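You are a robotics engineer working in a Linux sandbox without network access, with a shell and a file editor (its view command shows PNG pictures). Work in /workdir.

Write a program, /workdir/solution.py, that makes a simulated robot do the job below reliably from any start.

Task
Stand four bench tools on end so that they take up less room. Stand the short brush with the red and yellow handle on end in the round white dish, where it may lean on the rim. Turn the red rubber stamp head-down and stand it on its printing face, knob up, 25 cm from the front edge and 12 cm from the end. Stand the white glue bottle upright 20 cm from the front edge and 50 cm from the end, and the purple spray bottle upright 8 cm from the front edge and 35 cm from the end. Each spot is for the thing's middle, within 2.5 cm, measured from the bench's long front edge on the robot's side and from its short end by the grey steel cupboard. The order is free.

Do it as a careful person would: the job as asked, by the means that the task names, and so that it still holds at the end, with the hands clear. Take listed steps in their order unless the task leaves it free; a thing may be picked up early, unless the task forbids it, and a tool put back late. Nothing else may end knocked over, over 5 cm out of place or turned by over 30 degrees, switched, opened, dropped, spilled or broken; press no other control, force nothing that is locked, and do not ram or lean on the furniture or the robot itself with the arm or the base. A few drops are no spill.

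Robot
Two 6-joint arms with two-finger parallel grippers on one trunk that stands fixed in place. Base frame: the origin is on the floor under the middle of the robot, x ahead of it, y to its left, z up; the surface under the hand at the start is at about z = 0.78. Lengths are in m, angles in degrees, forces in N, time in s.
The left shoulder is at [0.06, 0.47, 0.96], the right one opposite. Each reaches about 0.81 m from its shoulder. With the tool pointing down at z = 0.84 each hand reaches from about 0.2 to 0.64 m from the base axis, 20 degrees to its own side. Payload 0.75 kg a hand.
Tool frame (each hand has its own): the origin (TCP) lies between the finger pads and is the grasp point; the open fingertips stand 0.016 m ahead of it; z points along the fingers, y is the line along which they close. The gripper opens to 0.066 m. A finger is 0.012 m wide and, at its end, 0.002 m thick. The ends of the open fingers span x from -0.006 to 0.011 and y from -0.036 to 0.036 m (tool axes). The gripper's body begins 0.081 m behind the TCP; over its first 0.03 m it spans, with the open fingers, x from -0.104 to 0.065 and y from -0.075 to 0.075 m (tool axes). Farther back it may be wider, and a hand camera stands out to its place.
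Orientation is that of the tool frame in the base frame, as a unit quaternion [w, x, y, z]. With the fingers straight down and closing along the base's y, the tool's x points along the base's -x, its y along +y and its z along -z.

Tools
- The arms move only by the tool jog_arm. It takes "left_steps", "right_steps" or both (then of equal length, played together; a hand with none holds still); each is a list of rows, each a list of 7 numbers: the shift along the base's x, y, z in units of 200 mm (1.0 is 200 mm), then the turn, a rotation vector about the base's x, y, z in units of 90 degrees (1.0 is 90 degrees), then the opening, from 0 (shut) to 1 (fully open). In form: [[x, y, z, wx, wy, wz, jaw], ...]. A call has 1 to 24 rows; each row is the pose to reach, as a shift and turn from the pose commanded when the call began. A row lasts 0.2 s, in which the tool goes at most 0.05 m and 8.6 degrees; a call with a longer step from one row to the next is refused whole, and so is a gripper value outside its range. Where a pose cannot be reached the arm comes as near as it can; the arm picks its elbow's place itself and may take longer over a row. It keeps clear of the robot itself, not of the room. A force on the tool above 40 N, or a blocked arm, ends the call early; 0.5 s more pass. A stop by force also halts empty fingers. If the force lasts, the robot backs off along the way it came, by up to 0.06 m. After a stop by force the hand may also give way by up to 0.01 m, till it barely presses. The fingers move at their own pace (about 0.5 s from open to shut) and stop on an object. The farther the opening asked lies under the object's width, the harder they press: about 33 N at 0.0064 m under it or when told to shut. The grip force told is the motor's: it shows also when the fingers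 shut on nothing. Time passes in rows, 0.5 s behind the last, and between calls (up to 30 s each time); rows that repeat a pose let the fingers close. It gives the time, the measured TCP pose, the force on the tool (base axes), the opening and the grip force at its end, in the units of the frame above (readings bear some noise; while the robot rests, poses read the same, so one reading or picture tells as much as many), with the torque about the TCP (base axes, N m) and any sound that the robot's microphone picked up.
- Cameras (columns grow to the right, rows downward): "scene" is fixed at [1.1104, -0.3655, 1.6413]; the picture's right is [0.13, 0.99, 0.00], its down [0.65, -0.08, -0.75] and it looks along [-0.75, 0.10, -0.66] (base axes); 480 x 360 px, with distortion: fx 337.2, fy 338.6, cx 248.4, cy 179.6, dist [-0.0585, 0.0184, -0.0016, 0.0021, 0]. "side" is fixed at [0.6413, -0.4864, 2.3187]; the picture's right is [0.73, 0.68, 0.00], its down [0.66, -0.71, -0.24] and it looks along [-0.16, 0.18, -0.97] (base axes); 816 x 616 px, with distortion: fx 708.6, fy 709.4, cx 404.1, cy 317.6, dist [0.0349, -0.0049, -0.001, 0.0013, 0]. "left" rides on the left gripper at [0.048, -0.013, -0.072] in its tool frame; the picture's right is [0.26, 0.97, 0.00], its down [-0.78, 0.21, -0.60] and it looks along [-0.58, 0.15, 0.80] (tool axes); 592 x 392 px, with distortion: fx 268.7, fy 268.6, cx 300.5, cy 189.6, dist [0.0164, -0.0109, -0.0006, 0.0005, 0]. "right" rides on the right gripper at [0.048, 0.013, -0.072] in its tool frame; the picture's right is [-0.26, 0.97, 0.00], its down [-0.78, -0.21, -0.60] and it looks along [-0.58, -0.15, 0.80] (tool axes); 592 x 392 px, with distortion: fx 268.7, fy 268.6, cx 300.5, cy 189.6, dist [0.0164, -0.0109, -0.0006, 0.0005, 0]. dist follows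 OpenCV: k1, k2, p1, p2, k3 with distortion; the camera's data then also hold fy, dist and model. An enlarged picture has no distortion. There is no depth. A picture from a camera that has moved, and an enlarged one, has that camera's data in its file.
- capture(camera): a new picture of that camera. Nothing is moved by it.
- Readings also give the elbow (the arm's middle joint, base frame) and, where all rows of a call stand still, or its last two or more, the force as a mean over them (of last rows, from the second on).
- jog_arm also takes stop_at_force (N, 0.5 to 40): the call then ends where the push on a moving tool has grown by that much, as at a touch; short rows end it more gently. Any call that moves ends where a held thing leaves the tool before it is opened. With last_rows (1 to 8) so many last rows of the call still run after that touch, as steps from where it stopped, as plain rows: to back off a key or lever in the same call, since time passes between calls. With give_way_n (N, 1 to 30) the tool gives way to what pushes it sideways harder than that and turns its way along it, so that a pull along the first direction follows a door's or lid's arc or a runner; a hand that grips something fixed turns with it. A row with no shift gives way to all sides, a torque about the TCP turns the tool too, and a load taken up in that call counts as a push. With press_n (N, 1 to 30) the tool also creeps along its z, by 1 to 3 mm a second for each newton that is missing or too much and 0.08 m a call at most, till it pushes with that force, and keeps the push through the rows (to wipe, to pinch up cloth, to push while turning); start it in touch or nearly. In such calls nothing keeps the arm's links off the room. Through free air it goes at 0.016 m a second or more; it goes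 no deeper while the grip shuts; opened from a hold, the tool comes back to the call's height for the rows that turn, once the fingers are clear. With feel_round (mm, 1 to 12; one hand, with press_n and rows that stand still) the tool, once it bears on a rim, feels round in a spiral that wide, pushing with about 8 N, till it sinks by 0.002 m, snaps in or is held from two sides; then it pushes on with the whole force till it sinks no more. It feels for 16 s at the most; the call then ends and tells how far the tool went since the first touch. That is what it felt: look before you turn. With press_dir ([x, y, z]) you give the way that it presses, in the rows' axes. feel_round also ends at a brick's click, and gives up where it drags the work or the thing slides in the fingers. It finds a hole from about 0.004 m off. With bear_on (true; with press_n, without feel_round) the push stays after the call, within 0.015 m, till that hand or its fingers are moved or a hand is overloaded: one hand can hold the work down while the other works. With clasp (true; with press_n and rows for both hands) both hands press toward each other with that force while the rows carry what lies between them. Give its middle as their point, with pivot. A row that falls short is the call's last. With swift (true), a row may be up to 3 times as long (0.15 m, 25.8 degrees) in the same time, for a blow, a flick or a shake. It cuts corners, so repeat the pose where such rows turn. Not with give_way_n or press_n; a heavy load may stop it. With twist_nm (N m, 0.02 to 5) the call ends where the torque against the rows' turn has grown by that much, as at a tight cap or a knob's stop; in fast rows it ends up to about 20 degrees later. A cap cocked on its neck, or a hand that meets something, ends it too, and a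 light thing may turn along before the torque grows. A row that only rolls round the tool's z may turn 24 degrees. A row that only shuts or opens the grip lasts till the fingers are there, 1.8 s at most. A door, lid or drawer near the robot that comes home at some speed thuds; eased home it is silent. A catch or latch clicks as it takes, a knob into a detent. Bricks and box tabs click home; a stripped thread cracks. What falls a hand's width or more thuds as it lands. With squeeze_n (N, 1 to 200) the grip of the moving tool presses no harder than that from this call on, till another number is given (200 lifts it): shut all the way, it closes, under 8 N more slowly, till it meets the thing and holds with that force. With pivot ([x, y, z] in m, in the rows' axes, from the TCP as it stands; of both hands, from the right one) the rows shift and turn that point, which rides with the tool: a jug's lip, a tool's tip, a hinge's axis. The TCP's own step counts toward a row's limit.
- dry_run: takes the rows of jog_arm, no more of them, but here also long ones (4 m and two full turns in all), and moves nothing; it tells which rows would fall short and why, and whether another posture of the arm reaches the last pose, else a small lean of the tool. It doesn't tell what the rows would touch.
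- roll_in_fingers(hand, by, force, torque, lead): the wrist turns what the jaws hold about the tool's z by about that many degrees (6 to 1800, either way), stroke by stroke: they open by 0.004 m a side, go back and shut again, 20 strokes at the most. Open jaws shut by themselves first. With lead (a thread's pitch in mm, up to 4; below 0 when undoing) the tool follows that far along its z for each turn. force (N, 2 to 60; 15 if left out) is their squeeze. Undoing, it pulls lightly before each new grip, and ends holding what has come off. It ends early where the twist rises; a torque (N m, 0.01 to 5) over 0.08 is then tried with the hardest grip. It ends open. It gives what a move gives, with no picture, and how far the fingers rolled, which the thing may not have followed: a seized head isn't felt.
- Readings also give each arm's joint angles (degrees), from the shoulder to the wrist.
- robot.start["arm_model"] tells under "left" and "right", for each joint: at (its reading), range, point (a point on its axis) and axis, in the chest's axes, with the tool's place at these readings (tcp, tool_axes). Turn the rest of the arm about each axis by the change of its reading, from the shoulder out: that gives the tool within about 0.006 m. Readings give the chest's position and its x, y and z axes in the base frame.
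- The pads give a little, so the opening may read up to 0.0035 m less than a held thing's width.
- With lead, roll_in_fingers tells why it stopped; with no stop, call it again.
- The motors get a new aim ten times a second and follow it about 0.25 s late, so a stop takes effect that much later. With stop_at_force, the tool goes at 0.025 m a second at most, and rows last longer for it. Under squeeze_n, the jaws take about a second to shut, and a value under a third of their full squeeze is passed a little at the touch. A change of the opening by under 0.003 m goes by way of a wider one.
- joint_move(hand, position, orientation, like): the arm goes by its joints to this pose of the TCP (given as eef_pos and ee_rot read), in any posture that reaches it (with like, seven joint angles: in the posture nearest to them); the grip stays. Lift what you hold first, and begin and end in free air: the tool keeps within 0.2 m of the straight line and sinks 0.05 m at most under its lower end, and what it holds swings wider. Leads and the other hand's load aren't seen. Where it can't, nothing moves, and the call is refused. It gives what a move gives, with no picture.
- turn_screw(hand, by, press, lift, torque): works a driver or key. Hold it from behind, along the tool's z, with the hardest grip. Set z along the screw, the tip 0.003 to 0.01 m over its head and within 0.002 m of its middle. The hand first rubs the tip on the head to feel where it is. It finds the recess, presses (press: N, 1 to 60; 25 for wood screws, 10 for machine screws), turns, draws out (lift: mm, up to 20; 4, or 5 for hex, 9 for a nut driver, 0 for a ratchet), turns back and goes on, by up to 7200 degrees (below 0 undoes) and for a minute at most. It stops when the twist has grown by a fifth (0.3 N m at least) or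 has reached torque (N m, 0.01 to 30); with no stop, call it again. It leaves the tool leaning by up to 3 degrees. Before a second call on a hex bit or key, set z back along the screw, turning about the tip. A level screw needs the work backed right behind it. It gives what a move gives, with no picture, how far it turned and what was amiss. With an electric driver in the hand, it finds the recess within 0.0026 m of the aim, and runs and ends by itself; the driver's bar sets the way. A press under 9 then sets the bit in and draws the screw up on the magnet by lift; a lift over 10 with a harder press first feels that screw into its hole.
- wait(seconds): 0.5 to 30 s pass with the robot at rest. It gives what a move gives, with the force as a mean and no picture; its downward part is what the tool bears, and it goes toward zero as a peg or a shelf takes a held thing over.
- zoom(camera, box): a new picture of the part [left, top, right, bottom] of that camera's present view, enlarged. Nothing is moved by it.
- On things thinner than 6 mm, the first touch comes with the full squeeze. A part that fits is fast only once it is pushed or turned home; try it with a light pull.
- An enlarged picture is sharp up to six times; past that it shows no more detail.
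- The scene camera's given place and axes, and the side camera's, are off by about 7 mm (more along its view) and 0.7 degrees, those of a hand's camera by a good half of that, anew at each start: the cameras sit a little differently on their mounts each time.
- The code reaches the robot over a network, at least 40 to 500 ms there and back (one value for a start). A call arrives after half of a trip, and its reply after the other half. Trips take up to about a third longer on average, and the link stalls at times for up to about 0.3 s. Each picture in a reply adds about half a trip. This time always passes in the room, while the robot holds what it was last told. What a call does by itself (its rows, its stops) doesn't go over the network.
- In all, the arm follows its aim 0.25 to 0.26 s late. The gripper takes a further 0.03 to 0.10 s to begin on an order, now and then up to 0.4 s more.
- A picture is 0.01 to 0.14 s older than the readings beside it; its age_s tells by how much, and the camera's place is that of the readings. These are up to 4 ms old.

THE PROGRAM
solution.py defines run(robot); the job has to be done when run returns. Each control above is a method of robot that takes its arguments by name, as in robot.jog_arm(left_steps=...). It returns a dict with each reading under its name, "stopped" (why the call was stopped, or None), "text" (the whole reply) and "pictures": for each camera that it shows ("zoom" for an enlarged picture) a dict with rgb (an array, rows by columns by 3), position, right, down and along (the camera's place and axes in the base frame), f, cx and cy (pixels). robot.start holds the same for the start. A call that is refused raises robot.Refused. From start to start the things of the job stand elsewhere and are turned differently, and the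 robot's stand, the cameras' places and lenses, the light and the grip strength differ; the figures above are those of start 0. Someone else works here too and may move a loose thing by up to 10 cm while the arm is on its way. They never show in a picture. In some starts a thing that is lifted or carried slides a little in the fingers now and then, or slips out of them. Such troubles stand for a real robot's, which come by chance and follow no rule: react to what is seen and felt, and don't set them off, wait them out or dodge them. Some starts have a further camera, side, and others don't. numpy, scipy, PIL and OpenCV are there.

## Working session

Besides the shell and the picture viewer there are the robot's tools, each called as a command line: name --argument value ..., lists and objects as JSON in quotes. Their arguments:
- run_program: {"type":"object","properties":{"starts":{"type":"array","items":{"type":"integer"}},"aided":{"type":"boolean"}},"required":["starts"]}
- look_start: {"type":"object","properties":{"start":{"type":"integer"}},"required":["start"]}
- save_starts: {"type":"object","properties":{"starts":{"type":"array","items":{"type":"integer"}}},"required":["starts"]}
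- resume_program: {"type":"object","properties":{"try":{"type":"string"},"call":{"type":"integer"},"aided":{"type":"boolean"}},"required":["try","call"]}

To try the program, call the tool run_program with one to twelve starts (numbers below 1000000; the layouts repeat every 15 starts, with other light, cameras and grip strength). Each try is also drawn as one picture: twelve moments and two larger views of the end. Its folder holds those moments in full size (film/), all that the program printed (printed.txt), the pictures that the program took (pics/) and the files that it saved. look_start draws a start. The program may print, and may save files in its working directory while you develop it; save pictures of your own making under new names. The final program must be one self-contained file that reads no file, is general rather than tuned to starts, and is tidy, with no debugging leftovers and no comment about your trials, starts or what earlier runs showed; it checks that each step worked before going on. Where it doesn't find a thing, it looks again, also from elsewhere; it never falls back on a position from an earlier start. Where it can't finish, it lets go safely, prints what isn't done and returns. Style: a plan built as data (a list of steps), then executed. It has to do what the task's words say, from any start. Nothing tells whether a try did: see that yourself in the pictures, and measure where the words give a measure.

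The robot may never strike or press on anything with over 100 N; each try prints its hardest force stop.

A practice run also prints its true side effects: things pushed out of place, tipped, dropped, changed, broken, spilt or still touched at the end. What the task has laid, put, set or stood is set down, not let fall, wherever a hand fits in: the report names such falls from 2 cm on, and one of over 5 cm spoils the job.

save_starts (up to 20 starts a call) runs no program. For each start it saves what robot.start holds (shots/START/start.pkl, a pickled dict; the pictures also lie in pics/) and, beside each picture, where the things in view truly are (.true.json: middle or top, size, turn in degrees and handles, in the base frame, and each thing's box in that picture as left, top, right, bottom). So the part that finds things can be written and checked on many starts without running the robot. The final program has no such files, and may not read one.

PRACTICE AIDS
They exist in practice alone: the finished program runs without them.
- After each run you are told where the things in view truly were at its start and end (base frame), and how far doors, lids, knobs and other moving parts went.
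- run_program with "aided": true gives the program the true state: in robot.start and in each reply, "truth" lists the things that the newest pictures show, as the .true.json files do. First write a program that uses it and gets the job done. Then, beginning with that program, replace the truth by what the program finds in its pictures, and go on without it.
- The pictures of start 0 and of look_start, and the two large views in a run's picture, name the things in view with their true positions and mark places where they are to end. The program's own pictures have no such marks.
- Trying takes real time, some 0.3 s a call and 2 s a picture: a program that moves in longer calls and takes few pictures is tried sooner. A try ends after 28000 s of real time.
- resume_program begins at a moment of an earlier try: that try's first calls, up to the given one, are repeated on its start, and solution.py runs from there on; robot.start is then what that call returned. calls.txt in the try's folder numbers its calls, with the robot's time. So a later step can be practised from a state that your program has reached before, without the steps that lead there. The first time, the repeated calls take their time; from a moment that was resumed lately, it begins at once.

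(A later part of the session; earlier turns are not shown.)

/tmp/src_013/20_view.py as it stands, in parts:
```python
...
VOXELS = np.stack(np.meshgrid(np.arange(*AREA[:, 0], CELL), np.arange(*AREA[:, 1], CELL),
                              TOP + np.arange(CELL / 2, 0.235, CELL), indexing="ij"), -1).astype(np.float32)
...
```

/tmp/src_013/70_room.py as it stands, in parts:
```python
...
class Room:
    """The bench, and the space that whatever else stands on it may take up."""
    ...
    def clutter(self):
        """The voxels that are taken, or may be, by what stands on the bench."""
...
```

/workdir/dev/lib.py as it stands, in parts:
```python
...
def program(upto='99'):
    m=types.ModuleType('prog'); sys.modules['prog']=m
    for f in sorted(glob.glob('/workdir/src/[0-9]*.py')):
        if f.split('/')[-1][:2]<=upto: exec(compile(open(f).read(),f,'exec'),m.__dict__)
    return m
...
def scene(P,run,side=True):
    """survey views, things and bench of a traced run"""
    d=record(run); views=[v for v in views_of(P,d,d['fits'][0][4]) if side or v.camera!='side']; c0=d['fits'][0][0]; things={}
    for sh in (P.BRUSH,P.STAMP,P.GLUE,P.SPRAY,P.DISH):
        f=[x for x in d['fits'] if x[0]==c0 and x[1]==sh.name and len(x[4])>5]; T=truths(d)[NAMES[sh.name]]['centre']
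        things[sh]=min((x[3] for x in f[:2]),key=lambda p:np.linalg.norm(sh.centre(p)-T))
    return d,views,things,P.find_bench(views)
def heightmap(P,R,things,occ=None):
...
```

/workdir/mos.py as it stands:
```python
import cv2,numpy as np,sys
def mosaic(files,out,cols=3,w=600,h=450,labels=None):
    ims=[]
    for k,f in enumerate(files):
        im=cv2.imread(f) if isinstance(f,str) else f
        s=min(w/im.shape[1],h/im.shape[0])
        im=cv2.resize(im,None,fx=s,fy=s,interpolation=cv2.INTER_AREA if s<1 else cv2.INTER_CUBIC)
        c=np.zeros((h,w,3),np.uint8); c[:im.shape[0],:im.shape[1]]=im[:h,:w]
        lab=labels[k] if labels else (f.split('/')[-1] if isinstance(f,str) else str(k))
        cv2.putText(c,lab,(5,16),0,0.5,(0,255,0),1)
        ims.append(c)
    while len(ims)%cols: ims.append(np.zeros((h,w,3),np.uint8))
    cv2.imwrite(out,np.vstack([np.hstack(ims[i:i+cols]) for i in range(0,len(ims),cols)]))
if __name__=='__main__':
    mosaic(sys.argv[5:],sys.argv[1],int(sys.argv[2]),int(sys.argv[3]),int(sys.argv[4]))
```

```bash
cd /workdir; cat src/70_room.py src/80_plan.py
```

```text
# --------------------------------------------------------------------------------------- room

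STAND_FRONT, STAND_TOP = 0.175, 0.835   # the robot's own stand
BLUR = 0.003                            # by which outlines come out too wide
CUPBOARD = 0.38                         # how far behind the bench's front edge the cupboard may begin


def seen_through(view):
    """The voxels through which a picture shows nothing but the bench top, clean and plain."""
    off = tints(cv2.GaussianBlur(view.rgb, (0, 0), 1.5)) - view.tint.astype(np.float32)
    plain = (cv2.inRange(off, (-0.05, -0.045, -0.45), (0.12, 0.06, 0.3)) > 0) & (view.colours == BENCH)
    gaps = ndimage.label(~plain)[0]
    plain |= np.bincount(gaps.ravel())[gaps] < 60
    return pick(shrunk(plain, 2), view.voxel_pixels)


def filled(shape, pose):
    """The voxels that a thing takes up."""
    taken = np.zeros(VOXELS.shape[:3], bool)
    ends = cells(placed(pose, shape.corners))
    box = tuple(slice(max(low, 0), max(high + 1, 0)) for low, high in zip(ends.min(0), ends.max(0)))
    points = placed(inverse(pose), VOXELS[box])
    taken[box] = np.any([piece.holds(points, CELL / 3) for piece in shape.pieces], axis=0)
    return taken


def uncovered(view, things):
    """The pixels in which none of these things shows."""
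    return shrunk(sum(draw(shape, pose, view)[0] for shape, pose in things.items()) + 0 * view.colours == 0, 4)


class Room:
    """The bench, and the space that whatever else stands on it may take up."""

    def __init__(self, bench, views, things):
        self.bench = bench
        self.free = np.zeros(VOXELS.shape[:3], bool)
        self.votes = np.zeros(VOXELS.shape[:3], np.int8)    # for and against something being there
        for view in views:
            eye = view.pose[:3, 3].astype(np.float32)
            behind = eye + (VOXELS - eye) * (eye[2] - TOP) / np.maximum(eye[2] - VOXELS[..., 2:], MM)
            colours = pick(view.colours * uncovered(view, things), view.voxel_pixels) * (self.inward(behind) > 0.01)
            self.votes += (colours > BENCH).astype(np.int8) - (colours == BENCH)
            self.free |= seen_through(view)
        for shape, pose in things.items():
            self.free[ndimage.binary_dilation(filled(shape, pose).any(2), iterations=2)] = True
        self.field = ndimage.distance_transform_edt(~self.clutter()) * CELL - CELL / 2
        self.field[self.field > 0] += BLUR

    def inward(self, points):
        """How far points lie within the bench's front edge and end."""
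        offsets = points - self.bench[:3, 3]
        return np.minimum(offsets @ self.bench[:3, 0], -offsets @ self.bench[:3, 1])

    def clutter(self):
        """The voxels that are taken, or may be, by what stands on the bench."""
        feet = ~self.free[..., :3].all(2) & (self.inward(VOXELS[:, :, 0]) > 0.025)
        near = ndimage.distance_transform_edt(~ndimage.binary_opening(feet, np.ones((2, 2)))) * CELL < 0.022
        solid = ndimage.binary_opening(~self.free & (self.votes > 1), np.ones((2, 2, 1)))
        begun = np.logical_or.accumulate(solid & (VOXELS[..., 2] < TOP + 0.08), axis=2)
        ended = np.logical_or.accumulate(begun & (self.free | (self.votes < 0)), axis=2)
        patches = ndimage.label(near & begun.any(2), np.ones((3, 3)))[0]
        return ~ended & ((patches > 0) & (np.bincount(patches.ravel())[patches] > 15))[..., None]


class Space:
    """Tells how far points are from the clutter, the given things and the furniture."""

    def __init__(self, room, things):
        taken = np.any([filled(shape, pose) for shape, pose in things.items()], axis=0)
        self.bench = room.bench
        self.field = np.minimum(room.field, ndimage.distance_transform_edt(~taken) * CELL - CELL / 2)

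    def gaps(self, points):
        spots = (points - VOXELS[0, 0, 0]) / CELL
        inside = np.clip(spots, 0, np.array(self.field.shape) - 1)
        gaps = np.hypot(ndimage.map_coordinates(self.field, np.moveaxis(inside, -1, 0), order=1) + CELL / 2,
                        np.linalg.norm(spots - inside, axis=-1) * CELL) - CELL / 2
        on_bench = (points - self.bench[:3, 3]) @ self.bench[:3, :3]
        stand = np.maximum(points[..., 0] - STAND_FRONT, points[..., 2] - STAND_TOP)
        cupboard = np.maximum(CUPBOARD - on_bench[..., 0], -on_bench[..., 1])
        return np.minimum.reduce([gaps, stand, cupboard])


# ----------------------------------------------------------------------------------- planning

# Balls (x, y, z, radius) that cover the hand, in the tool's axes; a finger's y counts from its pad.
FINGER = MM * np.array([(3, 2, 11, 5), (2, 6, 0, 8), (0, 9, -15, 12), (0, 12, -35, 17),
                        (15, 17, -60, 18), (-15, 17, -60, 18)])
BODY = MM * np.array([(0, 55, -95, 30), (0, 20, -95, 30), (0, -20, -95, 30), (0, -55, -95, 30),
                      (-80, 0, -108, 33), (-45, 0, -110, 30), (52, 0, -82, 22),
                      (0, 0, -135, 45), (0, 0, -180, 40), (0, 0, -215, 40)])
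HAND_BALLS = np.vstack([FINGER, FINGER * (1, -1, 1, 1), BODY])
PARTING = np.repeat([Y / 2, -Y / 2, 0 * Y], [len(FINGER), len(FINGER), len(BODY)], axis=0)
FOREARM_RADIUS = 0.04
HOVER = shift(-0.085 * Z)       # from a grip back to where the hand is clear of the thing
MARGIN = 0.025                  # the gap that is kept wherever it can be


def arm_gaps(space, arm, q, opening):
    """How far the balls of an arm are from obstacles, and from the bench top."""
    balls = HAND_BALLS[:, :3] + np.multiply.outer(opening, PARTING)
    tool, elbow = arm.tool(q), arm.links(q)[2][..., None, :3, 3]
    forearm = elbow + np.linspace(0.4, 0.85, 3)[:, None] * (placed(tool, -np.array([HAND])) - elbow)
    centres = np.concatenate([placed(tool, balls), forearm], -2)
    radii = np.r_[HAND_BALLS[:, 3], [FOREARM_RADIUS] * 3]
    return space.gaps(centres) - radii, centres[..., 2] - radii - TOP


def crowding(gaps):
    return (np.maximum(MARGIN - gaps, 0) / 0.01) ** 2


def grip_costs(space, arm, poses, grips):
    """What speaks against each grip on a thing at each pose; infinite where it cannot be done."""
    tools = poses[:, None] @ np.array([grip.tool for grip in grips])
    costs = np.full(tools.shape[:2], np.inf)
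    tips = tools[..., 2, 3] + 0.015 * tools[..., 2, 2] - 0.03 * abs(tools[..., 2, 1])
    chosen = tuple(np.argwhere((tips > TOP - 0.005) & (tools[..., 2, 2] < 0)).T)
    tools = tools[chosen]
    stages = np.stack([tools, tools @ shift(HOVER[:3, 3] / 2), tools @ HOVER, shift(0.05 * Z) @ tools], 1)
    q = arm.joints(stages)
    reached = (abs(q - q[:, :1]) < 50 * DEG).all((1, 2))
    chosen, q = tuple(index[reached] for index in chosen), q[reached]
    gaps, heights = arm_gaps(space, arm, q, np.array([grip.opening for grip in grips])[chosen[1], None])
    gaps = np.minimum(gaps.min((1, 2)), heights[..., 2 * len(FINGER):].min((1, 2)))
    slack = np.minimum(q - JOINT_LOW, JOINT_HIGH - q).min(1)
    costs[chosen] = np.where(gaps > 0.001, crowding(gaps) + (np.maximum(2 - slack / (7 * DEG), 0) ** 2).sum(1), np.inf)
    return costs + [grip.cost / 2 for grip in grips]


def standing_costs(space, shape, poses):
    """What speaks against setting a thing down at each pose."""
    gaps = space.gaps(placed(poses, shape.corners[::2])).min(-1)
    return np.where(gaps > 0.002, crowding(gaps), np.inf)


@dataclass
class Transfer:
    arm: Arm
    grip: Grip
    targets: np.ndarray         # poses to set the thing down at, any one of them
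    final: bool                 # or only a stage on its way
    cost: float


def turning(arm, grips, start, ends):
    """How far the joints have to turn to carry a thing from start to each end, in each grip."""
    tools = np.array([grip.tool for grip in grips])
    return np.nan_to_num(abs(arm.joints(ends[:, None] @ tools) - arm.joints(start @ tools)).max(-1)) / 2


def usable(costs, grips):
    """The grips that can be used at some pose, and the least that speaks against each."""
    least = costs.min(0)
    return [grip for grip, cost in zip(grips, least) if np.isfinite(cost)], least[np.isfinite(least)]


def stages_for(space, room, shape, pose):
    """Free poses on the bench to which the thing could be shifted and turned as it lies or stands."""
    spots = VOXELS[::6, ::6, 0].reshape(-1, 3).astype(float)
    spots = spots[(room.inward(spots) > 0.05) & (space.gaps(spots) > 0.05)] * (1, 1, 0)
    rest = shift(-shape.centre(pose) * (1, 1, 0)) @ shape.settled(pose)
    poses = (shift(spots)[:, None] @ turn(Z, np.arange(0, 360, 20) * DEG) @ rest).reshape(-1, 4, 4)
    return poses[standing_costs(space, shape, poses) < 0.5]


def plan_transfer(space, room, arms, shape, pose, goals, goal_costs):
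    """The best way to bring a thing to one of the goals, or to a stage from which that can be done."""
    if np.isinf(goal_costs).all():
        raise Blocked("its place is taken")
    picks = {arm: usable(grip_costs(space, arm, pose[None], shape.grips), shape.grips) for arm in arms}
    picks = {arm: pick for arm, pick in picks.items() if pick[0]}
    if not picks:
        raise Blocked("no hand gets at it")

    def best(targets, further, final):
        options = []
        for arm, (grips, first) in picks.items():
            costs = (first + grip_costs(space, arm, targets, grips) + turning(arm, grips, pose, targets)
                     + further[:, None])
            target, grip = np.unravel_index(costs.argmin(), costs.shape)
            options.append(Transfer(arm, grips[grip], targets if final else targets[[target]], final, costs.min()))
        return min(options, key=lambda option: option.cost)

    transfer = best(goals, goal_costs, True)
    stages = stages_for(space, room, shape, pose) if transfer.cost - goal_costs.min() > 9 else []
    if len(stages):
        onward = np.full(len(stages), np.inf)
        for arm in arms:
            grips, last = usable(grip_costs(space, arm, goals, shape.grips) + goal_costs[:, None], shape.grips)
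            if grips:
                onward = np.minimum(onward, (grip_costs(space, arm, stages, grips) + last).min(1))
        way = np.linalg.norm(shape.centre(stages) - shape.centre(pose), axis=1)
        transfer = min(transfer, best(stages, onward + 4 + 5 * way, False), key=lambda option: option.cost)
    if np.isinf(transfer.cost):
        raise Blocked("no hand can stand it in its place")
    return transfer


RISES = np.array([0, 0.015, 0.03, 0.05, 0.075, 0.1, 0.14, 0.19])
DETOURS = np.array([(0, 0, 0), (0, 0, 0.04), (0, 0, 0.1), (0, 0, 0.2)]
                   + [turn(Z, k * 45 * DEG)[:3, 0] * reach for k in range(8) for reach in (0.05, 0.11)])


def plan_route(space, arm, goal, load=None):
    """The legs (up, across, down) of a clear way to the goal's readings; load is points of a held thing."""
    def weigh(corners):
        """The costs of ways through these corners, and their tightest gaps."""
        shares = np.linspace(0, 1, 14)[:, None]
        q = np.concatenate([a[:, None] + shares * (b - a)[:, None] for a, b in zip(corners, corners[1:])], 1)
        gaps, heights = arm_gaps(space, arm, q, arm.width)
        gaps, tools, toll = np.minimum(gaps, heights).min(-1), arm.tool(q), 1
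        if load is not None:
            points = placed(tools, load)
            height = points[..., 2].min(-1) - TOP
            gaps = np.minimum.reduce([gaps, space.gaps(points).min(-1), height + 0.005])
            toll = 1 + height / 0.04
        distance, angle = apart(tools[:, 1:].reshape(-1, 4, 4), tools[:, :-1].reshape(-1, 4, 4))
        steps = (distance + 0.08 * angle).reshape(len(q), -1)
        return ((toll + 6 * crowding(gaps))[:, 1:] * steps).sum(1), gaps.min(1)

    ends = []
    for q in (arm.q, goal):
        rises = np.vstack([q, arm.joints(shift(RISES[1:, None] * Z) @ arm.tool(q))])
        rises = rises[(abs(rises - q) < 60 * DEG).all(1)]
        ends.append((rises, *weigh([np.broadcast_to(q, rises.shape), rises])))
    (ups, up_costs, up_gaps), (downs, down_costs, down_gaps) = ends
    middles = (ups[:, None] + downs) / 2
    vias = np.concatenate([arm.joints(shift(DETOURS) @ arm.tool(middles)[:, :, None]),
                           np.clip(middles - np.array([0, 20, 10, 0, 0, 0]) * DEG, JOINT_LOW, JOINT_HIGH)[:, :, None]], 2)
    up, down, via = np.nonzero((abs(vias - middles[:, :, None]) < 60 * DEG).all(-1))
    costs, gaps = weigh([ups[up], vias[up, down, via], downs[down]])
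    gaps = np.minimum.reduce([gaps, up_gaps[up], down_gaps[down]])
    clear = gaps > min(up_gaps[0], down_gaps[0], 0.008) - 0.004
    if not clear.any():
        raise Trouble("there is no clear way")
    k = np.where(clear, costs + up_costs[up] + down_costs[down], np.inf).argmin()
    return [[ups[up[k]]]] * bool(up[k]) + [[vias[up[k], down[k], via[k]], downs[down[k]]]] + [[goal]] * bool(down[k])
```

```bash
cd /workdir; cat src/85_eyes.py src/90_job.py
```

```text
# ------------------------------------------------------------------------------------ looking

# Readings at which a hand's camera looks over the bench, from well above all that stands on it.
LOOKOUTS = np.array([[80, 35, 40, -50, 105, -155], [80, -20, 115, -55, 90, -55], [15, 20, 75, 65, 105, 30],
                     [20, 30, 50, 50, 105, 100], [75, 30, 45, -25, 80, 155]]) * DEG
TILES = [np.array([(x, y, z) for x in (0.18, 0.62) for y in band for z in (TOP, TOP + 0.1)])
         for band in ((-0.45, -0.1), (-0.17, 0.17), (0.1, 0.45))]


class Eyes:
    """Takes pictures whose cameras' poses are known exactly."""

    def __init__(self, robot, arms):
        self.robot, self.arms, self.marks = robot, arms, None
        pictures = robot.start["pictures"]
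        self.fixed = [View(camera, pictures[camera]) for camera in ("scene", "side") if camera in pictures]

    def enlarge(self, whole, boxes):
        """Pictures of these sets of points from one fixed camera."""
        views = []
        for points in boxes:
            pixels = np.clip(whole.project(points)[0], 0, whole.size).astype(int)
            if np.ptp(pixels, axis=0).min() > 20:
                reply = self.robot.zoom(camera=whole.camera, box=pixels.min(0).tolist() + pixels.max(0).tolist())
                views.append(View(whole.camera, reply["pictures"]["zoom"]))
                views[-1].pose = whole.pose
        return views

    def zoom(self, points, margin):
        """Pictures of what is within a margin of these points, from the fixed cameras."""
        around = (points[:, None] + margin * np.array([X, -X, Y, -Y])).reshape(-1, 3)
        return [view for whole in self.fixed for view in self.enlarge(whole, [around])]

    def capture(self, arm):
        view = View(arm.side, self.robot.capture(camera=arm.side)["pictures"][arm.side])
        arm.q = arm.readings(view)
        return view

    def glance(self, arm):
        """A picture from a hand; the specks in it also tell where the hand truly is."""
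        view = self.capture(arm)
        view.pose, slope = arm.expect_camera(arm.q)
        match = match_specks(find_specks(view), self.marks, view.pose, 4 * slope @ arm.covariance @ slope.T, least=7)
        if match:
            arm.learn(arm.q, match)
        view.pose = arm.camera(arm.q)
        return view

    def tour(self):
        """Takes each arm from its parking pose through the lookouts, and yields it at each."""
        for arm in self.arms:
            for q in LOOKOUTS:
                arm.glide([(arm.q + q) / 2 - np.array([0, 8, 8, 0, 0, 0]) * DEG, q])
                yield arm
            arm.glide([PARK])

    def survey(self):
        """Pictures of the whole workplace from all sides. The first survey also calibrates."""
        tiles = [self.enlarge(whole, TILES) for whole in self.fixed]
        if self.marks is not None:
            return sum(tiles, []) + [self.glance(arm) for arm in self.tour()]
        stations = [Station(views) for views in tiles if views]
        stations += [Station([self.capture(arm)], arm, arm.q) for arm in self.tour()]
        stations, marks = calibrate(stations, self.arms)
        if any(sum(station.arm is arm for station in stations) < 2 for arm in self.arms):
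            raise Trouble("the cameras cannot be matched to each other")
        poses = {station.views[0].camera: station.pose for station in stations}
        self.marks, self.fixed = marks, [whole for whole in self.fixed if whole.camera in poses]
        for whole in self.fixed:
            whole.pose = poses[whole.camera]
        return [view for station in stations for view in station.views]


# -------------------------------------------------------------------------------------- steps

YAWS = turn(Z, np.arange(0, 360, 15) * DEG)


@dataclass
class StandAt:
    """Stand a thing upright with its middle this far from the bench's front edge and from its end."""
    thing: Shape
    from_front: float
    from_end: float

    @property
    def involves(self):
        return [self.thing]

    def spot(self, job):
        return job.room.bench @ shift((self.from_front, -self.from_end, 0))

    def goals(self, job, space):
        poses = self.spot(job) @ YAWS @ shift(-self.thing.middle * (1, 1, 0))
        return poses, standing_costs(space, self.thing, poses)

    def done(self, job):
        pose = job.things[self.thing]
        miss = np.linalg.norm((self.thing.centre(pose) - self.spot(job)[:3, 3])[:2])
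        return miss < 0.016 and pose[2, 2] > np.cos(8 * DEG)


@dataclass
class StandIn:
    """Stand a thing on end in a dish, its back near the wall, so that the rim catches it if it tips."""
    thing: Shape
    dish: Shape

    @property
    def involves(self):
        return [self.thing, self.dish]

    def spot(self, job):
        return shift(job.things[self.dish][:3, 3] + DISH_FLOOR * Z)

    def goals(self, job, space):
        poses = self.spot(job) @ YAWS @ shift(-DISH_RADIUS / 3 * Y)
        return poses, np.zeros(len(poses))

    def done(self, job):
        pose = job.things[self.thing]
        foot = pose[:3, 3] - job.things[self.dish][:3, 3]
        return np.linalg.norm(foot[:2]) < DISH_RADIUS and foot[2] < 0.025 and pose[2, 2] > np.cos(25 * DEG)


@dataclass
class MoveAside:
    """Shift a thing to a free spot, away from all things and from where they are to go."""
    thing: Shape
    away_from: np.ndarray

    @property
    def involves(self):
        return [self.thing]

    def goals(self, job, space):
        poses = stages_for(space, job.room, self.thing, job.things[self.thing])
        return poses, 0.5 / (0.01 + cKDTree(self.away_from[:, :2]).query(self.thing.centre(poses)[:, :2])[0])


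# ------------------------------------------------------------------------------------ the job

class Job:
    """Keeps track of the things, and carries them to their places."""

    def __init__(self, robot, shapes):
        self.arms = [Arm(robot, side) for side in ("left", "right")]
        self.eyes = Eyes(robot, self.arms)
        self.shapes, self.things, self.room = shapes, {}, None

    def space(self, without=None):
        return Space(self.room, {shape: pose for shape, pose in self.things.items() if shape is not without})

    # Finding things

    def survey(self):
        """Finds all things and maps what else is on the bench."""
        self.park(self.arms)
        views = self.eyes.survey()
        bench = self.room.bench if self.room else find_bench(views)
        for shape in self.shapes:
            sighting = self.find(shape, views, np.inf)
            self.things.pop(shape, None)
            if sighting:
                self.things[shape] = sighting.pose
        self.room = Room(bench, views, self.things)

    def follow(self, shape, views):
        """Seeks a thing about where it was."""
        pose = self.things[shape]
        propped = placed(pose, shape.corners)[:, 2].min() > TOP + 0.003
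        rest = pose if propped else shape.settled(pose)
        return fit(shape, rest, views, PROPPED if propped else RESTING)

    def find(self, shape, views, radius):
        """Seeks a thing within a radius of where it was."""
        if shape not in self.things:
            return search(shape, views, np.ones(VOXELS.shape[:2], bool))
        near = np.linalg.norm((VOXELS[:, :, 0] - shape.centre(self.things[shape]))[..., :2], axis=-1) < radius
        return likeliest(filter(None, [self.follow(shape, views), search(shape, views, near)]))

    def outline(self, shapes):
        return np.vstack([placed(self.things[shape], shape.corners) for shape in shapes])

    def look(self, shapes, arm=None):
        """Looks where these things are now; tells how far the farthest was from where it was thought to be."""
        close = [self.eyes.glance(arm)] if arm else []
        views, moved = close + self.eyes.zoom(self.outline(shapes), 0.04), 0
        for shape in shapes:
            sighting = self.follow(shape, views)
            if not sighting.sure or sighting.merit < 0.45:
                sighting = self.find(shape, close + self.eyes.zoom(self.outline([shape]), 0.13), 0.16)
            if not sighting:
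                raise Trouble(f"the {shape.name} is not to be seen")
            before, self.things[shape] = self.outline([shape]), sighting.pose
            moved = max(moved, cKDTree(before).query(self.outline([shape]))[0].max())
        return moved

    def review(self):
        """Checks from afar that no thing has gone from its place; surveys anew if one has."""
        if len(self.things) == len(self.shapes):
            views = self.eyes.zoom(self.outline(self.shapes), 0.02)
            if all(fit(shape, pose, views, FIXED).bare < 0.3 for shape, pose in self.things.items()):
                return
        self.survey()

    def look_in_hand(self, arm, shape, hold):
        """Tells the tool's pose in the frame of the thing it holds, which was about hold."""
        views = [self.eyes.glance(arm)]
        views += self.eyes.zoom(placed(arm.pose @ inverse(hold), shape.corners), 0.04)
        for swings in ((0,), (0, -20, 20, -45, 45, -70, 70)):
            sighting = likeliest(fit(shape, arm.pose @ turn(Y, swing * DEG) @ inverse(hold), views, HELD, arm.pose)
                                 for swing in swings)
            if sighting and sighting.merit > 0.45:
                break
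        if not sighting:
            raise Trouble(f"the {shape.name} is not to be seen in the hand")
        self.things[shape] = sighting.pose
        return inverse(sighting.pose) @ arm.pose

    # Moving

    def travel(self, arm, goal, space, load=None):
        if np.isnan(goal).any():
            raise Trouble("the pose is out of reach")
        for leg in plan_route(space, arm, goal, load):
            arm.glide(leg, pace=1.0 if load is None else 0.5)

    def park(self, arms):
        for arm in arms:
            if abs(arm.q - PARK).max() < 5 * DEG:
                continue
            if self.room:
                self.travel(arm, PARK, self.space())
            else:
                arm.glide([arm.q - np.array([0, 20, 0, 0, 0, 0]) * DEG, PARK])

    def approach(self, step):
        """Brings a hand round the thing, and tells the transfer that it is to make."""
        shape = step.thing
        for _ in range(3):
            space = self.space(without=shape)
            transfer = plan_transfer(space, self.room, self.arms, shape, self.things[shape], *step.goals(self, space))
            arm, grip = transfer.arm, transfer.grip
            self.park([other for other in self.arms if other is not arm])
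            arm.set_jaw(grip.opening)
            self.travel(arm, arm.joints(self.things[shape] @ grip.tool @ HOVER), self.space())
            if self.look([shape], arm) > 0.012:
                continue
            arm.slide(self.things[shape] @ grip.tool @ shift(-0.03 * Z))
            if self.look([shape], arm) < 0.008:
                return transfer
            arm.slide(arm.pose @ HOVER)
        raise Trouble(f"the {shape.name} does not stay put")

    def grasp(self, arm, shape, grip):
        """Shuts the hand on the thing; on a flat one with the fingertips on the bench."""
        tool = self.things[shape] @ grip.tool
        if (tool @ shift(0.015 * Z))[2, 3] < TOP + 0.005:
            arm.slide(shift(0.006 * Z) @ tool)
            arm.lower(0.018)
        else:
            arm.slide(tool)
            arm.settle(tool, tries=1)
        hold = inverse(self.things[shape]) @ arm.pose
        arm.set_jaw(0)
        if abs(arm.width - grip.width) > 0.007:
            self.let_go(arm, grip)
            raise Trouble(f"the fingers missed the {shape.name}")
        return hold

    def carry(self, step, transfer, hold):
        """Takes the held thing to just over a target; tells the tool's pose for setting it down."""
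        arm, shape = transfer.arm, step.thing
        others = [other for other in step.involves if other is not shape and transfer.final]
        target = None
        for _ in range(4):
            space = self.space(without=shape)
            targets, costs = step.goals(self, space) if transfer.final else (transfer.targets, 0)
            grips = [Grip(hold, transfer.grip.width, 0)]
            costs = costs + (grip_costs(space, arm, targets, grips) + turning(arm, grips, self.things[shape], targets))[:, 0]
            if np.isinf(costs.min()):
                raise Trouble(f"the {shape.name} cannot be set down as it is held")
            target = targets[costs.argmin()]
            above = shift((0.015 + max([0] + [other.height for other in others])) * Z) @ target
            self.travel(arm, arm.joints(above @ hold), space, placed(inverse(hold), shape.corners[::5]))
            hold = self.look_in_hand(arm, shape, hold)
            distance, angle = apart(self.things[shape], above)
            if (not others or self.look(others, arm) < 0.004) and distance < 0.015 and angle < 10 * DEG:
                return target, hold
        raise Trouble(f"the {shape.name} does not stay put in the hand")

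    def set_down(self, arm, shape, target, hold):
        """Lowers the held thing until it stands on what is under it."""
        arm.settle(shift((self.things[shape] - target)[2, 3] * Z) @ target @ hold, tries=2)
        arm.slide(shift(0.007 * Z) @ target @ hold, pace=0.25)
        if not arm.lower(0.027):
            raise Trouble(f"the {shape.name} does not touch down")
        self.things[shape] = arm.pose @ inverse(hold)
        self.things[shape][2, 3] = target[2, 3]

    def let_go(self, arm, grip):
        """Opens the hand and draws it clear."""
        arm.set_jaw(max(grip.opening, arm.width + 0.015))
        arm.slide(arm.pose @ HOVER, pace=0.3)

    def give_up(self, arm, shape, grip, tool):
        """Frees the hand after a trouble: what it still holds goes back to where the tool took it."""
        if arm.width > 0.005:
            with suppress(Trouble):
                load = placed(inverse(grip.tool), shape.corners[::5])
                self.travel(arm, arm.joints(shift(0.025 * Z) @ tool), self.space(without=shape), load)
            arm.lower(0.25)
        self.let_go(arm, grip)

    def perform(self, step):
        """Takes a thing to its place, or to a stage on its way there."""
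        shape = step.thing
        transfer = self.approach(step)
        arm = transfer.arm
        hold = self.grasp(arm, shape, transfer.grip)
        taken_at = arm.pose
        try:
            arm.settle(shift(0.02 * Z) @ taken_at, tries=2)
            hold = self.look_in_hand(arm, shape, hold)
            target, hold = self.carry(step, transfer, hold)
            self.set_down(arm, shape, target, hold)
        except Trouble:
            self.give_up(arm, shape, transfer.grip, taken_at)
            raise
        self.let_go(arm, transfer.grip)
        self.look([shape], arm)

    def open_steps(self, plan):
        return [step for step in plan if not (set(step.involves) <= set(self.things) and step.done(self))]

    def advance(self, plan):
        """Makes the first transfer that can be made: for an open step, or else to clear the way for one."""
        steps = [step for step in self.open_steps(plan) if set(step.involves) <= set(self.things)]
        if not steps:
            raise Trouble("what is left cannot be found")
        spots = np.array([step.spot(self)[:3, 3] for step in steps])
        centres = {shape: shape.centre(pose) for shape, pose in self.things.items()}
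        wanted = cKDTree([spots[0], centres[steps[0].thing]])
        nearby = sorted((shape for shape in centres if shape.grips and shape is not steps[0].thing),
                        key=lambda shape: wanted.query(centres[shape])[0])
        for step in steps + [MoveAside(shape, np.vstack([spots, *centres.values()])) for shape in nearby]:
            with suppress(Blocked):
                return self.perform(step)
        raise Trouble("no hand gets at what is left")


PLAN = [
    StandIn(BRUSH, DISH),
    StandAt(GLUE, from_front=0.20, from_end=0.50),
    StandAt(SPRAY, from_front=0.08, from_end=0.35),
    StandAt(STAMP, from_front=0.25, from_end=0.12),
]
TRANSFERS, SETBACKS = 16, 6     # how many of each the job may take


def run(robot):
    job = Job(robot, [shape for step in PLAN for shape in step.involves])
    setbacks = 0
    for _ in range(TRANSFERS):
        try:
            job.review()
            if not job.open_steps(PLAN):
                job.park(job.arms)
                job.review()
                if not job.open_steps(PLAN):
                    break
            job.advance(PLAN)
        except Trouble as trouble:
            print("Setback:", trouble)
            setbacks += 1
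            if setbacks == SETBACKS:
                break
    with suppress(Trouble):
        job.park(job.arms)
    for step in job.open_steps(PLAN):
        print(f"Not done: the {step.thing.name} does not stand in its place.")
```

```bash
cd /workdir; cat /tmp/r4.py; echo ------; cat dev/lib.py; echo ------; cat /tmp/p1.py; echo -----; cat dev/trace.py; cat dev/rec.py; cat dev/summ.py; ls runs | head -80
```

```text
from dev.lib import *
from mos import mosaic
from scipy import ndimage
P=program('70'); ims=[]
for run,side in (('014_start1',True),('014_start6',True),('014_start2',False)):
    d,views,things,B=scene(P,run,side); R=P.Room(B,views,things); occ=R.clutter()
    ims.append(heightmap(P,R,things,occ))
    solid=ndimage.binary_opening(~R.free&(R.votes>1),np.ones((2,2,2)))
    ims.append(heightmap(P,R,things,solid|occ))
    if run=='014_start1':
        for j in (150,156,160,164): print('y',P.VOXELS[0,j,0,1]); [print(''.join('#' if occ[i,j,k] else 'o' if solid[i,j,k] else '.' if not R.free[i,j,k] else ' ' for i in range(84,130))) for k in range(45,-1,-4)]
mosaic(ims,'v/a.png',2,660,380,['']*6)
------
"""loads the program's parts as one module namespace"""
import glob,sys,types,pickle,json,numpy as np,cv2
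sys.path.insert(0,'/workdir')
np.set_printoptions(precision=3,suppress=True,linewidth=170)
def source(upto='99'): return ''.join(open(f).read() for f in sorted(glob.glob('/workdir/src/[0-9]*.py')) if f.split('/')[-1][:2]<=upto)
def program(upto='99'):
    m=types.ModuleType('prog'); sys.modules['prog']=m
    for f in sorted(glob.glob('/workdir/src/[0-9]*.py')):
        if f.split('/')[-1][:2]<=upto: exec(compile(open(f).read(),f,'exec'),m.__dict__)
    return m
def record(run):
    d=pickle.load(open(f'/workdir/runs/{run}/rec.pkl','rb'))
    files=[f for f in sorted(glob.glob(f'/workdir/runs/{run}/pics/*.png'),key=lambda f:int(f.split('/')[-1].split('_')[0])) if '/000_' not in f]
    for i,(name,kw,r) in enumerate(d['log']):
        for c,p in r.get('pictures',{}).items():
            f=files.pop(0) if i else f'/workdir/runs/{run}/pics/000_{c}.png'; assert f.endswith(c+'.png'),(f,c)
            p['rgb']=cv2.imread(f)[:,:,::-1].copy()
    return d
class Still:
    def __init__(s,start): s.start=start
def truths(d):
    T={}
    for n,kw,r in d['log']:
        for t in r.get('truth') or []: T.setdefault(t['name'],t)
    return T
def survey(P,run,side=True):
    d=record(run); rob=Still(d['log'][0][2]); arms={s:P.Arm(rob,s) for s in ('left','right')}
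    fixed={}; st=[]
    for n,kw,r in d['log']:
        if n=='zoom' and len(st)==0 and (side or kw['camera']!='side'): fixed.setdefault(kw['camera'],[]).append(P.View(kw['camera'],r['pictures']['zoom']))
        if n=='capture' and kw['camera'] in arms and len(st)<10:
            a=arms[kw['camera']]; v=P.View(a.side,r['pictures'][a.side]); st.append(P.Station([v],a,a.readings(v)))
    return d,arms,[P.Station(v) for v in fixed.values()]+st
RUNS=[f.split('/')[-1] for f in sorted(glob.glob('/workdir/runs/009_*')+glob.glob('/workdir/runs/010_*'))]
def calibrated(P,run,side=True):
    d=record(run); c=pickle.load(open(f'/tmp/cal/{run}_{int(side)}.pkl','rb')); views=[]; cams=[]; n=0
    for name,kw,r in d['log']:
        if name=='zoom' and (side or kw['camera']!='side'):
            v=P.View(kw['camera'],r['pictures']['zoom'])
            if kw['camera'] not in cams: cams.append(kw['camera'])
            v.pose=c['poses'][cams.index(kw['camera'])]; views.append(v)
        if name=='capture':
            v=P.View(kw['camera'],r['pictures'][kw['camera']]); v.pose=c['poses'][len(cams)+n]; n+=1; views.append(v)
    return d,c,views
NAMES={'brush':'suede brush','stamp':'pre-inked stamp','glue bottle':'glue bottle','spray bottle':'shoe cleaner spray','dish':'dipping dish'}
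def overlay(P,shape,pose,v,half=None,size=300,labels=False):
    c,z=v.project(shape.centre(pose)[None]); c=c[0]
    if z[0]<0.03 or (c<0).any() or (c>v.size).any(): return None
    h=(half or shape.height*0.6+0.02)*v.focal[0]/z[0]; s=size/(2*h)
    M=np.array([[s,0,size/2-s*c[0]],[0,s,size/2-s*c[1]]])
    src=v.rgb[:,:,::-1].copy()
    if labels:
        lut=np.zeros((256,3),np.uint8)
        for k,col in {1:(120,150,200),2:(0,0,255),4:(0,255,255),8:(0,140,255),16:(200,0,140),32:(255,255,255),64:(40,40,40),128:(0,120,0)}.items(): lut[k]=col
        src=lut[v.colours]
    im=cv2.warpAffine(src,M,(size,size),flags=cv2.INTER_CUBIC)
    pts,ac,gap=P.find_edges(shape,pose,v,0.004)
    if len(pts):
        px=v.project(P.placed(pose,pts))[0]@M[:,:2].T+M[:,2]
        for p,g in zip(px,gap): cv2.circle(im,tuple(map(int,np.rint(p))),1,(0,255,0) if abs(g)<0.002 else (255,255,0) if np.isfinite(g) else (255,0,0),-1)
    return im
def views_of(P,d,entry):
    out=[]
    for call,pose in entry:
        n,kw,r=d['log'][call]; v=P.View(kw['camera'],next(iter(r['pictures'].values()))); v.pose=pose; out.append(v)
    return out
def scene(P,run,side=True):
    """survey views, things and bench of a traced run"""
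    d=record(run); views=[v for v in views_of(P,d,d['fits'][0][4]) if side or v.camera!='side']; c0=d['fits'][0][0]; things={}
    for sh in (P.BRUSH,P.STAMP,P.GLUE,P.SPRAY,P.DISH):
        f=[x for x in d['fits'] if x[0]==c0 and x[1]==sh.name and len(x[4])>5]; T=truths(d)[NAMES[sh.name]]['centre']
        things[sh]=min((x[3] for x in f[:2]),key=lambda p:np.linalg.norm(sh.centre(p)-T))
    return d,views,things,P.find_bench(views)
def heightmap(P,R,things,occ=None):
    occ=R.clutter() if occ is None else occ
    h=(occ*np.arange(1,occ.shape[2]+1)).max(2)*5
    im=cv2.applyColorMap(np.uint8(h/235*255),cv2.COLORMAP_TURBO); im[h==0]=0
    for sh,p in things.items(): im[P.filled(sh,p).any(2)]=(150,150,150)
    im[(R.inward(P.VOXELS[:,:,0])<0)&(h==0)]=50
    im=cv2.resize(im,None,fx=4,fy=4,interpolation=0)
    for i in range(3,h.shape[0],6):
        for j in range(3,h.shape[1],8):
            if 0<h[i,j]<230: cv2.putText(im,str(h[i,j]),(j*4-8,i*4+4),0,0.33,(255,255,255))
    return im[140:520,140:800]
------
from dev.lib import *
import time
P=program('80'); poses=pickle.load(open('/tmp/cal/things1.pkl','rb')); DEG=P.DEG; Z=P.Z
for run in RUNS[int(sys.argv[1])::2]:
    d,c,views=calibrated(P,run,True); rob=Still(d['log'][0][2]); arms=[P.Arm(rob,s) for s in ('left','right')]
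    things={sh:poses[run,sh.name] for sh in (P.BRUSH,P.STAMP,P.GLUE,P.SPRAY,P.DISH)}
    things[P.SPRAY]=P.fit(P.SPRAY,things[P.SPRAY],views).pose
    R=P.Room(c['B'],views,things); yaws=P.turn(Z,np.arange(0,360,15)*DEG)
    done=set()
    for sh,spot in ((P.BRUSH,None),(P.GLUE,(.2,.5)),(P.SPRAY,(.08,.35)),(P.STAMP,(.25,.12)))*2:
        if sh in done: continue
        for it in range(3):
            t0=time.process_time()
            S=P.Space(R,{k:v for k,v in things.items() if k is not sh})
            if spot: goals=c['B']@P.shift((spot[0],-spot[1],0))@yaws@P.shift(-sh.middle*(1,1,0)); gc=P.standing_costs(S,sh,goals)
            else: goals=P.shift(things[P.DISH][:3,3]+P.DISH_FLOOR*Z)@yaws@P.shift((0,-0.012,0)); gc=np.zeros(len(goals))
            try: t=P.plan_transfer(S,R,arms,sh,things[sh],goals,gc)
            except P.Trouble as e: print(run,sh.name,'TROUBLE',e,gc.min()); break
            cs=P.grip_costs(S,t.arm,t.targets,[t.grip])[:,0]+P.turning(t.arm,[t.grip],things[sh],t.targets)[:,0]+(gc if t.final else 0); T=t.targets[cs.argmin()]
            a=t.arm; q0=a.joints(things[sh]@t.grip.tool); q1=a.joints(T@t.grip.tool); t1=time.process_time()
            a.q=a.joints(P.shift(0.02*Z)@things[sh]@t.grip.tool); a.width=t.grip.width; load=P.placed(P.inverse(t.grip.tool),sh.corners[::5])
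            try:
                legs=P.plan_route(S,a,a.joints(P.shift((0.02 if spot else 0.055)*Z)@T@t.grip.tool),load); hs=[int(1e3*(P.placed(a.tool(q),load)[:,2].min()-P.TOP)) for l in legs for q in l]
            except P.Trouble as e: hs=str(e)
            if t.cost>1.5 or sh is P.BRUSH: print(run[9:],sh.name[:5],a.side[0],'F' if t.final else 'stage %s'%sh.centre(T)[:2].round(2),'c%.1f z%.0f tilt %.0f'%(t.cost,t.grip.tool[2,3]*1e3,np.degrees(np.arccos(-t.grip.tool[2,2]))),(q0/DEG).astype(int).tolist(),(q1/DEG).astype(int).tolist(),hs,'%.0f+%.0fs'%(t1-t0,time.process_time()-t1),flush=True)
            things[sh]=T
            if t.final: done.add(sh); break
-----

# ---- development trace
import re as _re, traceback as _tb
np.set_printoptions(precision=3, suppress=True, linewidth=200)
_NAMES = {'brush': 'suede brush', 'stamp': 'pre-inked stamp', 'glue bottle': 'glue bottle', 'spray bottle': 'shoe cleaner spray', 'dish': 'dipping dish'}
_LOG = open('trace.txt', 'w'); _R = [None]; _EV = []
def _say(*a): print('#%d' % (len(_R[0].log) - 1), *a, file=_LOG, flush=True)
def _i(v, k=1e3): return str(np.rint(np.nan_to_num(np.asarray(v) * k)).astype(int).tolist()).replace(' ', '')
def _pose(shape, T):
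    s = 'c%s tilt %.0f' % (_i(shape.centre(T)), np.degrees(np.arccos(np.clip(T[2, 2], -1, 1))))
    t = _R[0].truth.get(_NAMES[shape.name])
    if t and t.get('call', 0) >= len(_R[0].log) - 6: s += ' | err %s true tilt %s foot %.0f' % (_i(shape.centre(T) - t['centre']), t['tilt'], (t['foot_top_z'][0] - TOP) * 1e3)
    return s
def _wrap(owner, name, after):
    inner = owner[name] if isinstance(owner, dict) else getattr(owner, name)
    def outer(*a, **k):
        try: r = inner(*a, **k)
        except Trouble as e: _say('!!', name, repr(e)); raise
        after(r, *a, **k); return r
    owner.__setitem__(name, outer) if isinstance(owner, dict) else setattr(owner, name, outer)
def _sg(s): return 'none' if s is None else 'e%d s%.2f b%.2f' % (s.edges, s.share, s.bare)
_LAST = []
def _fit(r, shape, guess, views, *a):
    _LAST.append(r); _EV.append((len(_R[0].log) - 1, shape.name, guess, r.pose, [(v.call, v.pose) for v in views], a))
_wrap(globals(), 'fit', _fit)
def _view(r, v, *a): v.call = len(_R[0].log) - 1
_wrap(View, '__init__', _view)
_wrap(Job, 'follow', lambda r, j, sh, v: _say('  follow', sh.name, _sg(r), _pose(sh, r.pose)))
_wrap(Job, 'find', lambda r, j, sh, v, *a: _say('  find', sh.name, _sg(r), _pose(sh, r.pose) if r else ''))
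_wrap(Job, 'look', lambda r, j, shs, *a, **k: _say('  look moved %.0f' % (r * 1e3)))
def _inhand(r, j, arm, sh, hold):
    d = inverse(hold) @ r; s = [x for x in _LAST if x.pose is j.things[sh]][0]
    _say('  in hand', _sg(s), 'change', _i(d[:3, 3]), _i(Rotation.from_matrix(d[:3, :3]).as_rotvec(), 1 / DEG), _pose(sh, j.things[sh]), 'w%.1f' % (arm.width * 1e3))
_wrap(Job, 'look_in_hand', _inhand)
_wrap(globals(), 'plan_transfer', lambda r, sp, ro, ar, sh, *a: _say('PLAN', sh.name, r.arm.side, 'final' if r.final else 'stage', 'cost %.1f' % r.cost, 'at', _i(r.grip.tool[:3, 3]), 'tilt %.0f' % np.degrees(np.arccos(-r.grip.tool[2, 2]))))
_M = [None]
_wrap(globals(), 'match_specks', lambda r, sp, m, g, *a, **k: _M.__setitem__(0, 'no match of %d' % len(sp.signs) if r is None else 'match %d/%d %s %s' % (len(r.specks), len(sp.signs), _i(difference(r.pose, g)[:3]), _i(difference(r.pose, g)[3:], 10 / DEG))))
_wrap(Eyes, 'glance', lambda r, e, arm: _say('  glance', _M[0]))
_wrap(Job, 'travel', lambda r, j, arm, goal, *a: _say('  travel', arm.side, _i(goal, 1 / DEG), 'off', _i(difference(arm.pose, arm.tool(goal))[:3])))
_wrap(Job, 'grasp', lambda r, j, arm, sh, g: _say('  grasp w%.1f' % (arm.width * 1e3), 'off', _i((inverse(g.tool) @ r)[:3, 3])))
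_wrap(Job, 'set_down', lambda r, j, arm, sh, t, h: _say('  set down off', _i(difference(j.things[sh], t)[:3]), _i(difference(j.things[sh], t)[3:], 1 / DEG)))
def _lower(r, arm, d):
    rows = []
    for n, kw, rep in _R[0].log[::-1]:
        if n != 'jog_arm': break
        rows.append('%.1f/%.0f' % (rep[arm.side + '_eef_pos'][2] * 1e3 % 100, rep[arm.side + '_ft_force'][2]))
        if len(kw[arm.side + '_steps']) != 2: break
    _say('  lower', r, ' '.join(rows[::-1]), 'tip %.1f' % (((arm.pose @ shift(0.015 * Z))[2, 3] - TOP) * 1e3))
_wrap(Arm, 'lower', _lower)
def _send(r, arm, *a, **k):
    odd = [l for l in _R[0].log[-1][2]['text'].split('\n') if l and not _re.match(r'(t:|left|right|chest|truth)', l)]
    if odd: _say('  TEXT', odd)
_wrap(Arm, 'send', _send)
_wrap(Job, 'review', lambda r, j: _say('review bare', ' '.join('%.2f/%.2f' % (x.bare, x.share) for x in _LAST[-5:])))
_wrap(Job, 'give_up', lambda r, j, *a: _say('GAVE UP'))
_wrap(Job, 'perform', lambda r, j, *a: None)
_run = run
def run(robot):
    _R[0] = _Recorder(robot)
    try: _run(_R[0])
    except Exception: _say(_tb.format_exc()); raise
    finally: _R[0].save(fits=_EV)


# ---- development recorder
import pickle as _pickle, time as _time
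class _Recorder:
    def __init__(self, robot):
        self.robot, self.Refused, self.start = robot, robot.Refused, robot.start
        self.log = [('start', {}, self._slim(robot.start))]
        self.truth = {t['name']: t for t in robot.start.get('truth', []) or []}
    def _slim(self, r):
        r = dict(r); r['pictures'] = {c: {k: v for k, v in p.items() if k != 'rgb'} for c, p in r.get('pictures', {}).items()}
        return r
    def __getattr__(self, name):
        def call(**kw):
            try: r = getattr(self.robot, name)(**kw)
            except self.Refused as e:
                self.log.append((name, kw, {'refused': str(e)})); raise
            self.log.append((name, kw, self._slim(r)))
            for t in r.get('truth', []) or []: self.truth[t['name']] = dict(t, call=len(self.log) - 1)
            return r
        return call
    def save(self, **extra):
        _pickle.dump(dict(log=self.log, **extra), open('rec.pkl', 'wb'))
"""python3 dev/summ.py RUN... : the notable lines of the traces, and what moved by itself"""
import sys,glob,re,pickle,numpy as np
for pat in sys.argv[1:]:
  for run in sorted(glob.glob(f'/workdir/runs/{pat}*')):
    L=open(run+'/trace.txt').read().split('\n'); out=[]
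    for l in L:
        m=re.search(r'look moved (\d+)',l); h=re.search(r'change \[(.*?)\] \[(.*?)\]',l); s=re.search(r'follow.* s([\d.]+) b([\d.]+)',l); o=re.search(r'set down off \[(.*?)\] \[(.*?)\]',l)
        if 'PLAN' in l: out.append('\n  '+re.sub(r'PLAN (\w{4})\w*( bottle)? (\w)\w+ (\w)\w+ cost',r'\1 \3\4',l))
        elif ('!!' in l or 'GAVE' in l or 'TEXT' in l or 'Error' in l or 'lower False' in l or ('find' in l and out) or (m and int(m[1])>9) or (s and float(s[1])-2*float(s[2])<0.45)
              or (h and (max(abs(np.array(eval(h[1]))))>5 or max(abs(np.array(eval(h[2]))))>6)) or (o and (max(abs(np.array(eval(o[1]))))>7 or max(abs(np.array(eval(o[2]))))>4))): out.append('\n      '+re.sub(r'\s+',' ',l)[:170])
    print(run.split('/')[-1],L[-2].split()[0] if len(L)>1 else '',''.join(out))
003_start0
005_start0
006_start0
007_start0
008_start0
009_start0
009_start1
009_start2
010_start18
010_start19
010_start20
010_start21
010_start22
010_start23
010_start24
010_start25
010_start26
010_start27
010_start28
010_start29
011_start0
012_start0
013_start0
014_start1
014_start2
014_start3
014_start4
014_start5
014_start6
```

```bash
cd /workdir; cat > /tmp/r5.py <<'E'
from dev.lib import *
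from mos import mosaic
from scipy import ndimage
P=program('70'); ims=[]
for run,side in (('014_start1',True),('014_start6',True),('014_start2',False)):
    d,views,things,B=scene(P,run,side); R=P.Room(B,views,things); occ=R.clutter()
    ims.append(heightmap(P,R,things,occ))
    solid=ndimage.binary_opening(~R.free&(R.votes>2),np.ones((2,2,2)))
    g=ndimage.binary_dilation(occ,ndimage.generate_binary_structure(2,1)[...,None],iterations=10,mask=solid&(P.VOXELS[...,2]>P.TOP+0.1))
    ims.append(heightmap(P,R,things,g))
mosaic(ims,'v/a.png',2,660,380,['']*6)
E
python3 /tmp/r5.py
```

```text
(no output)
```

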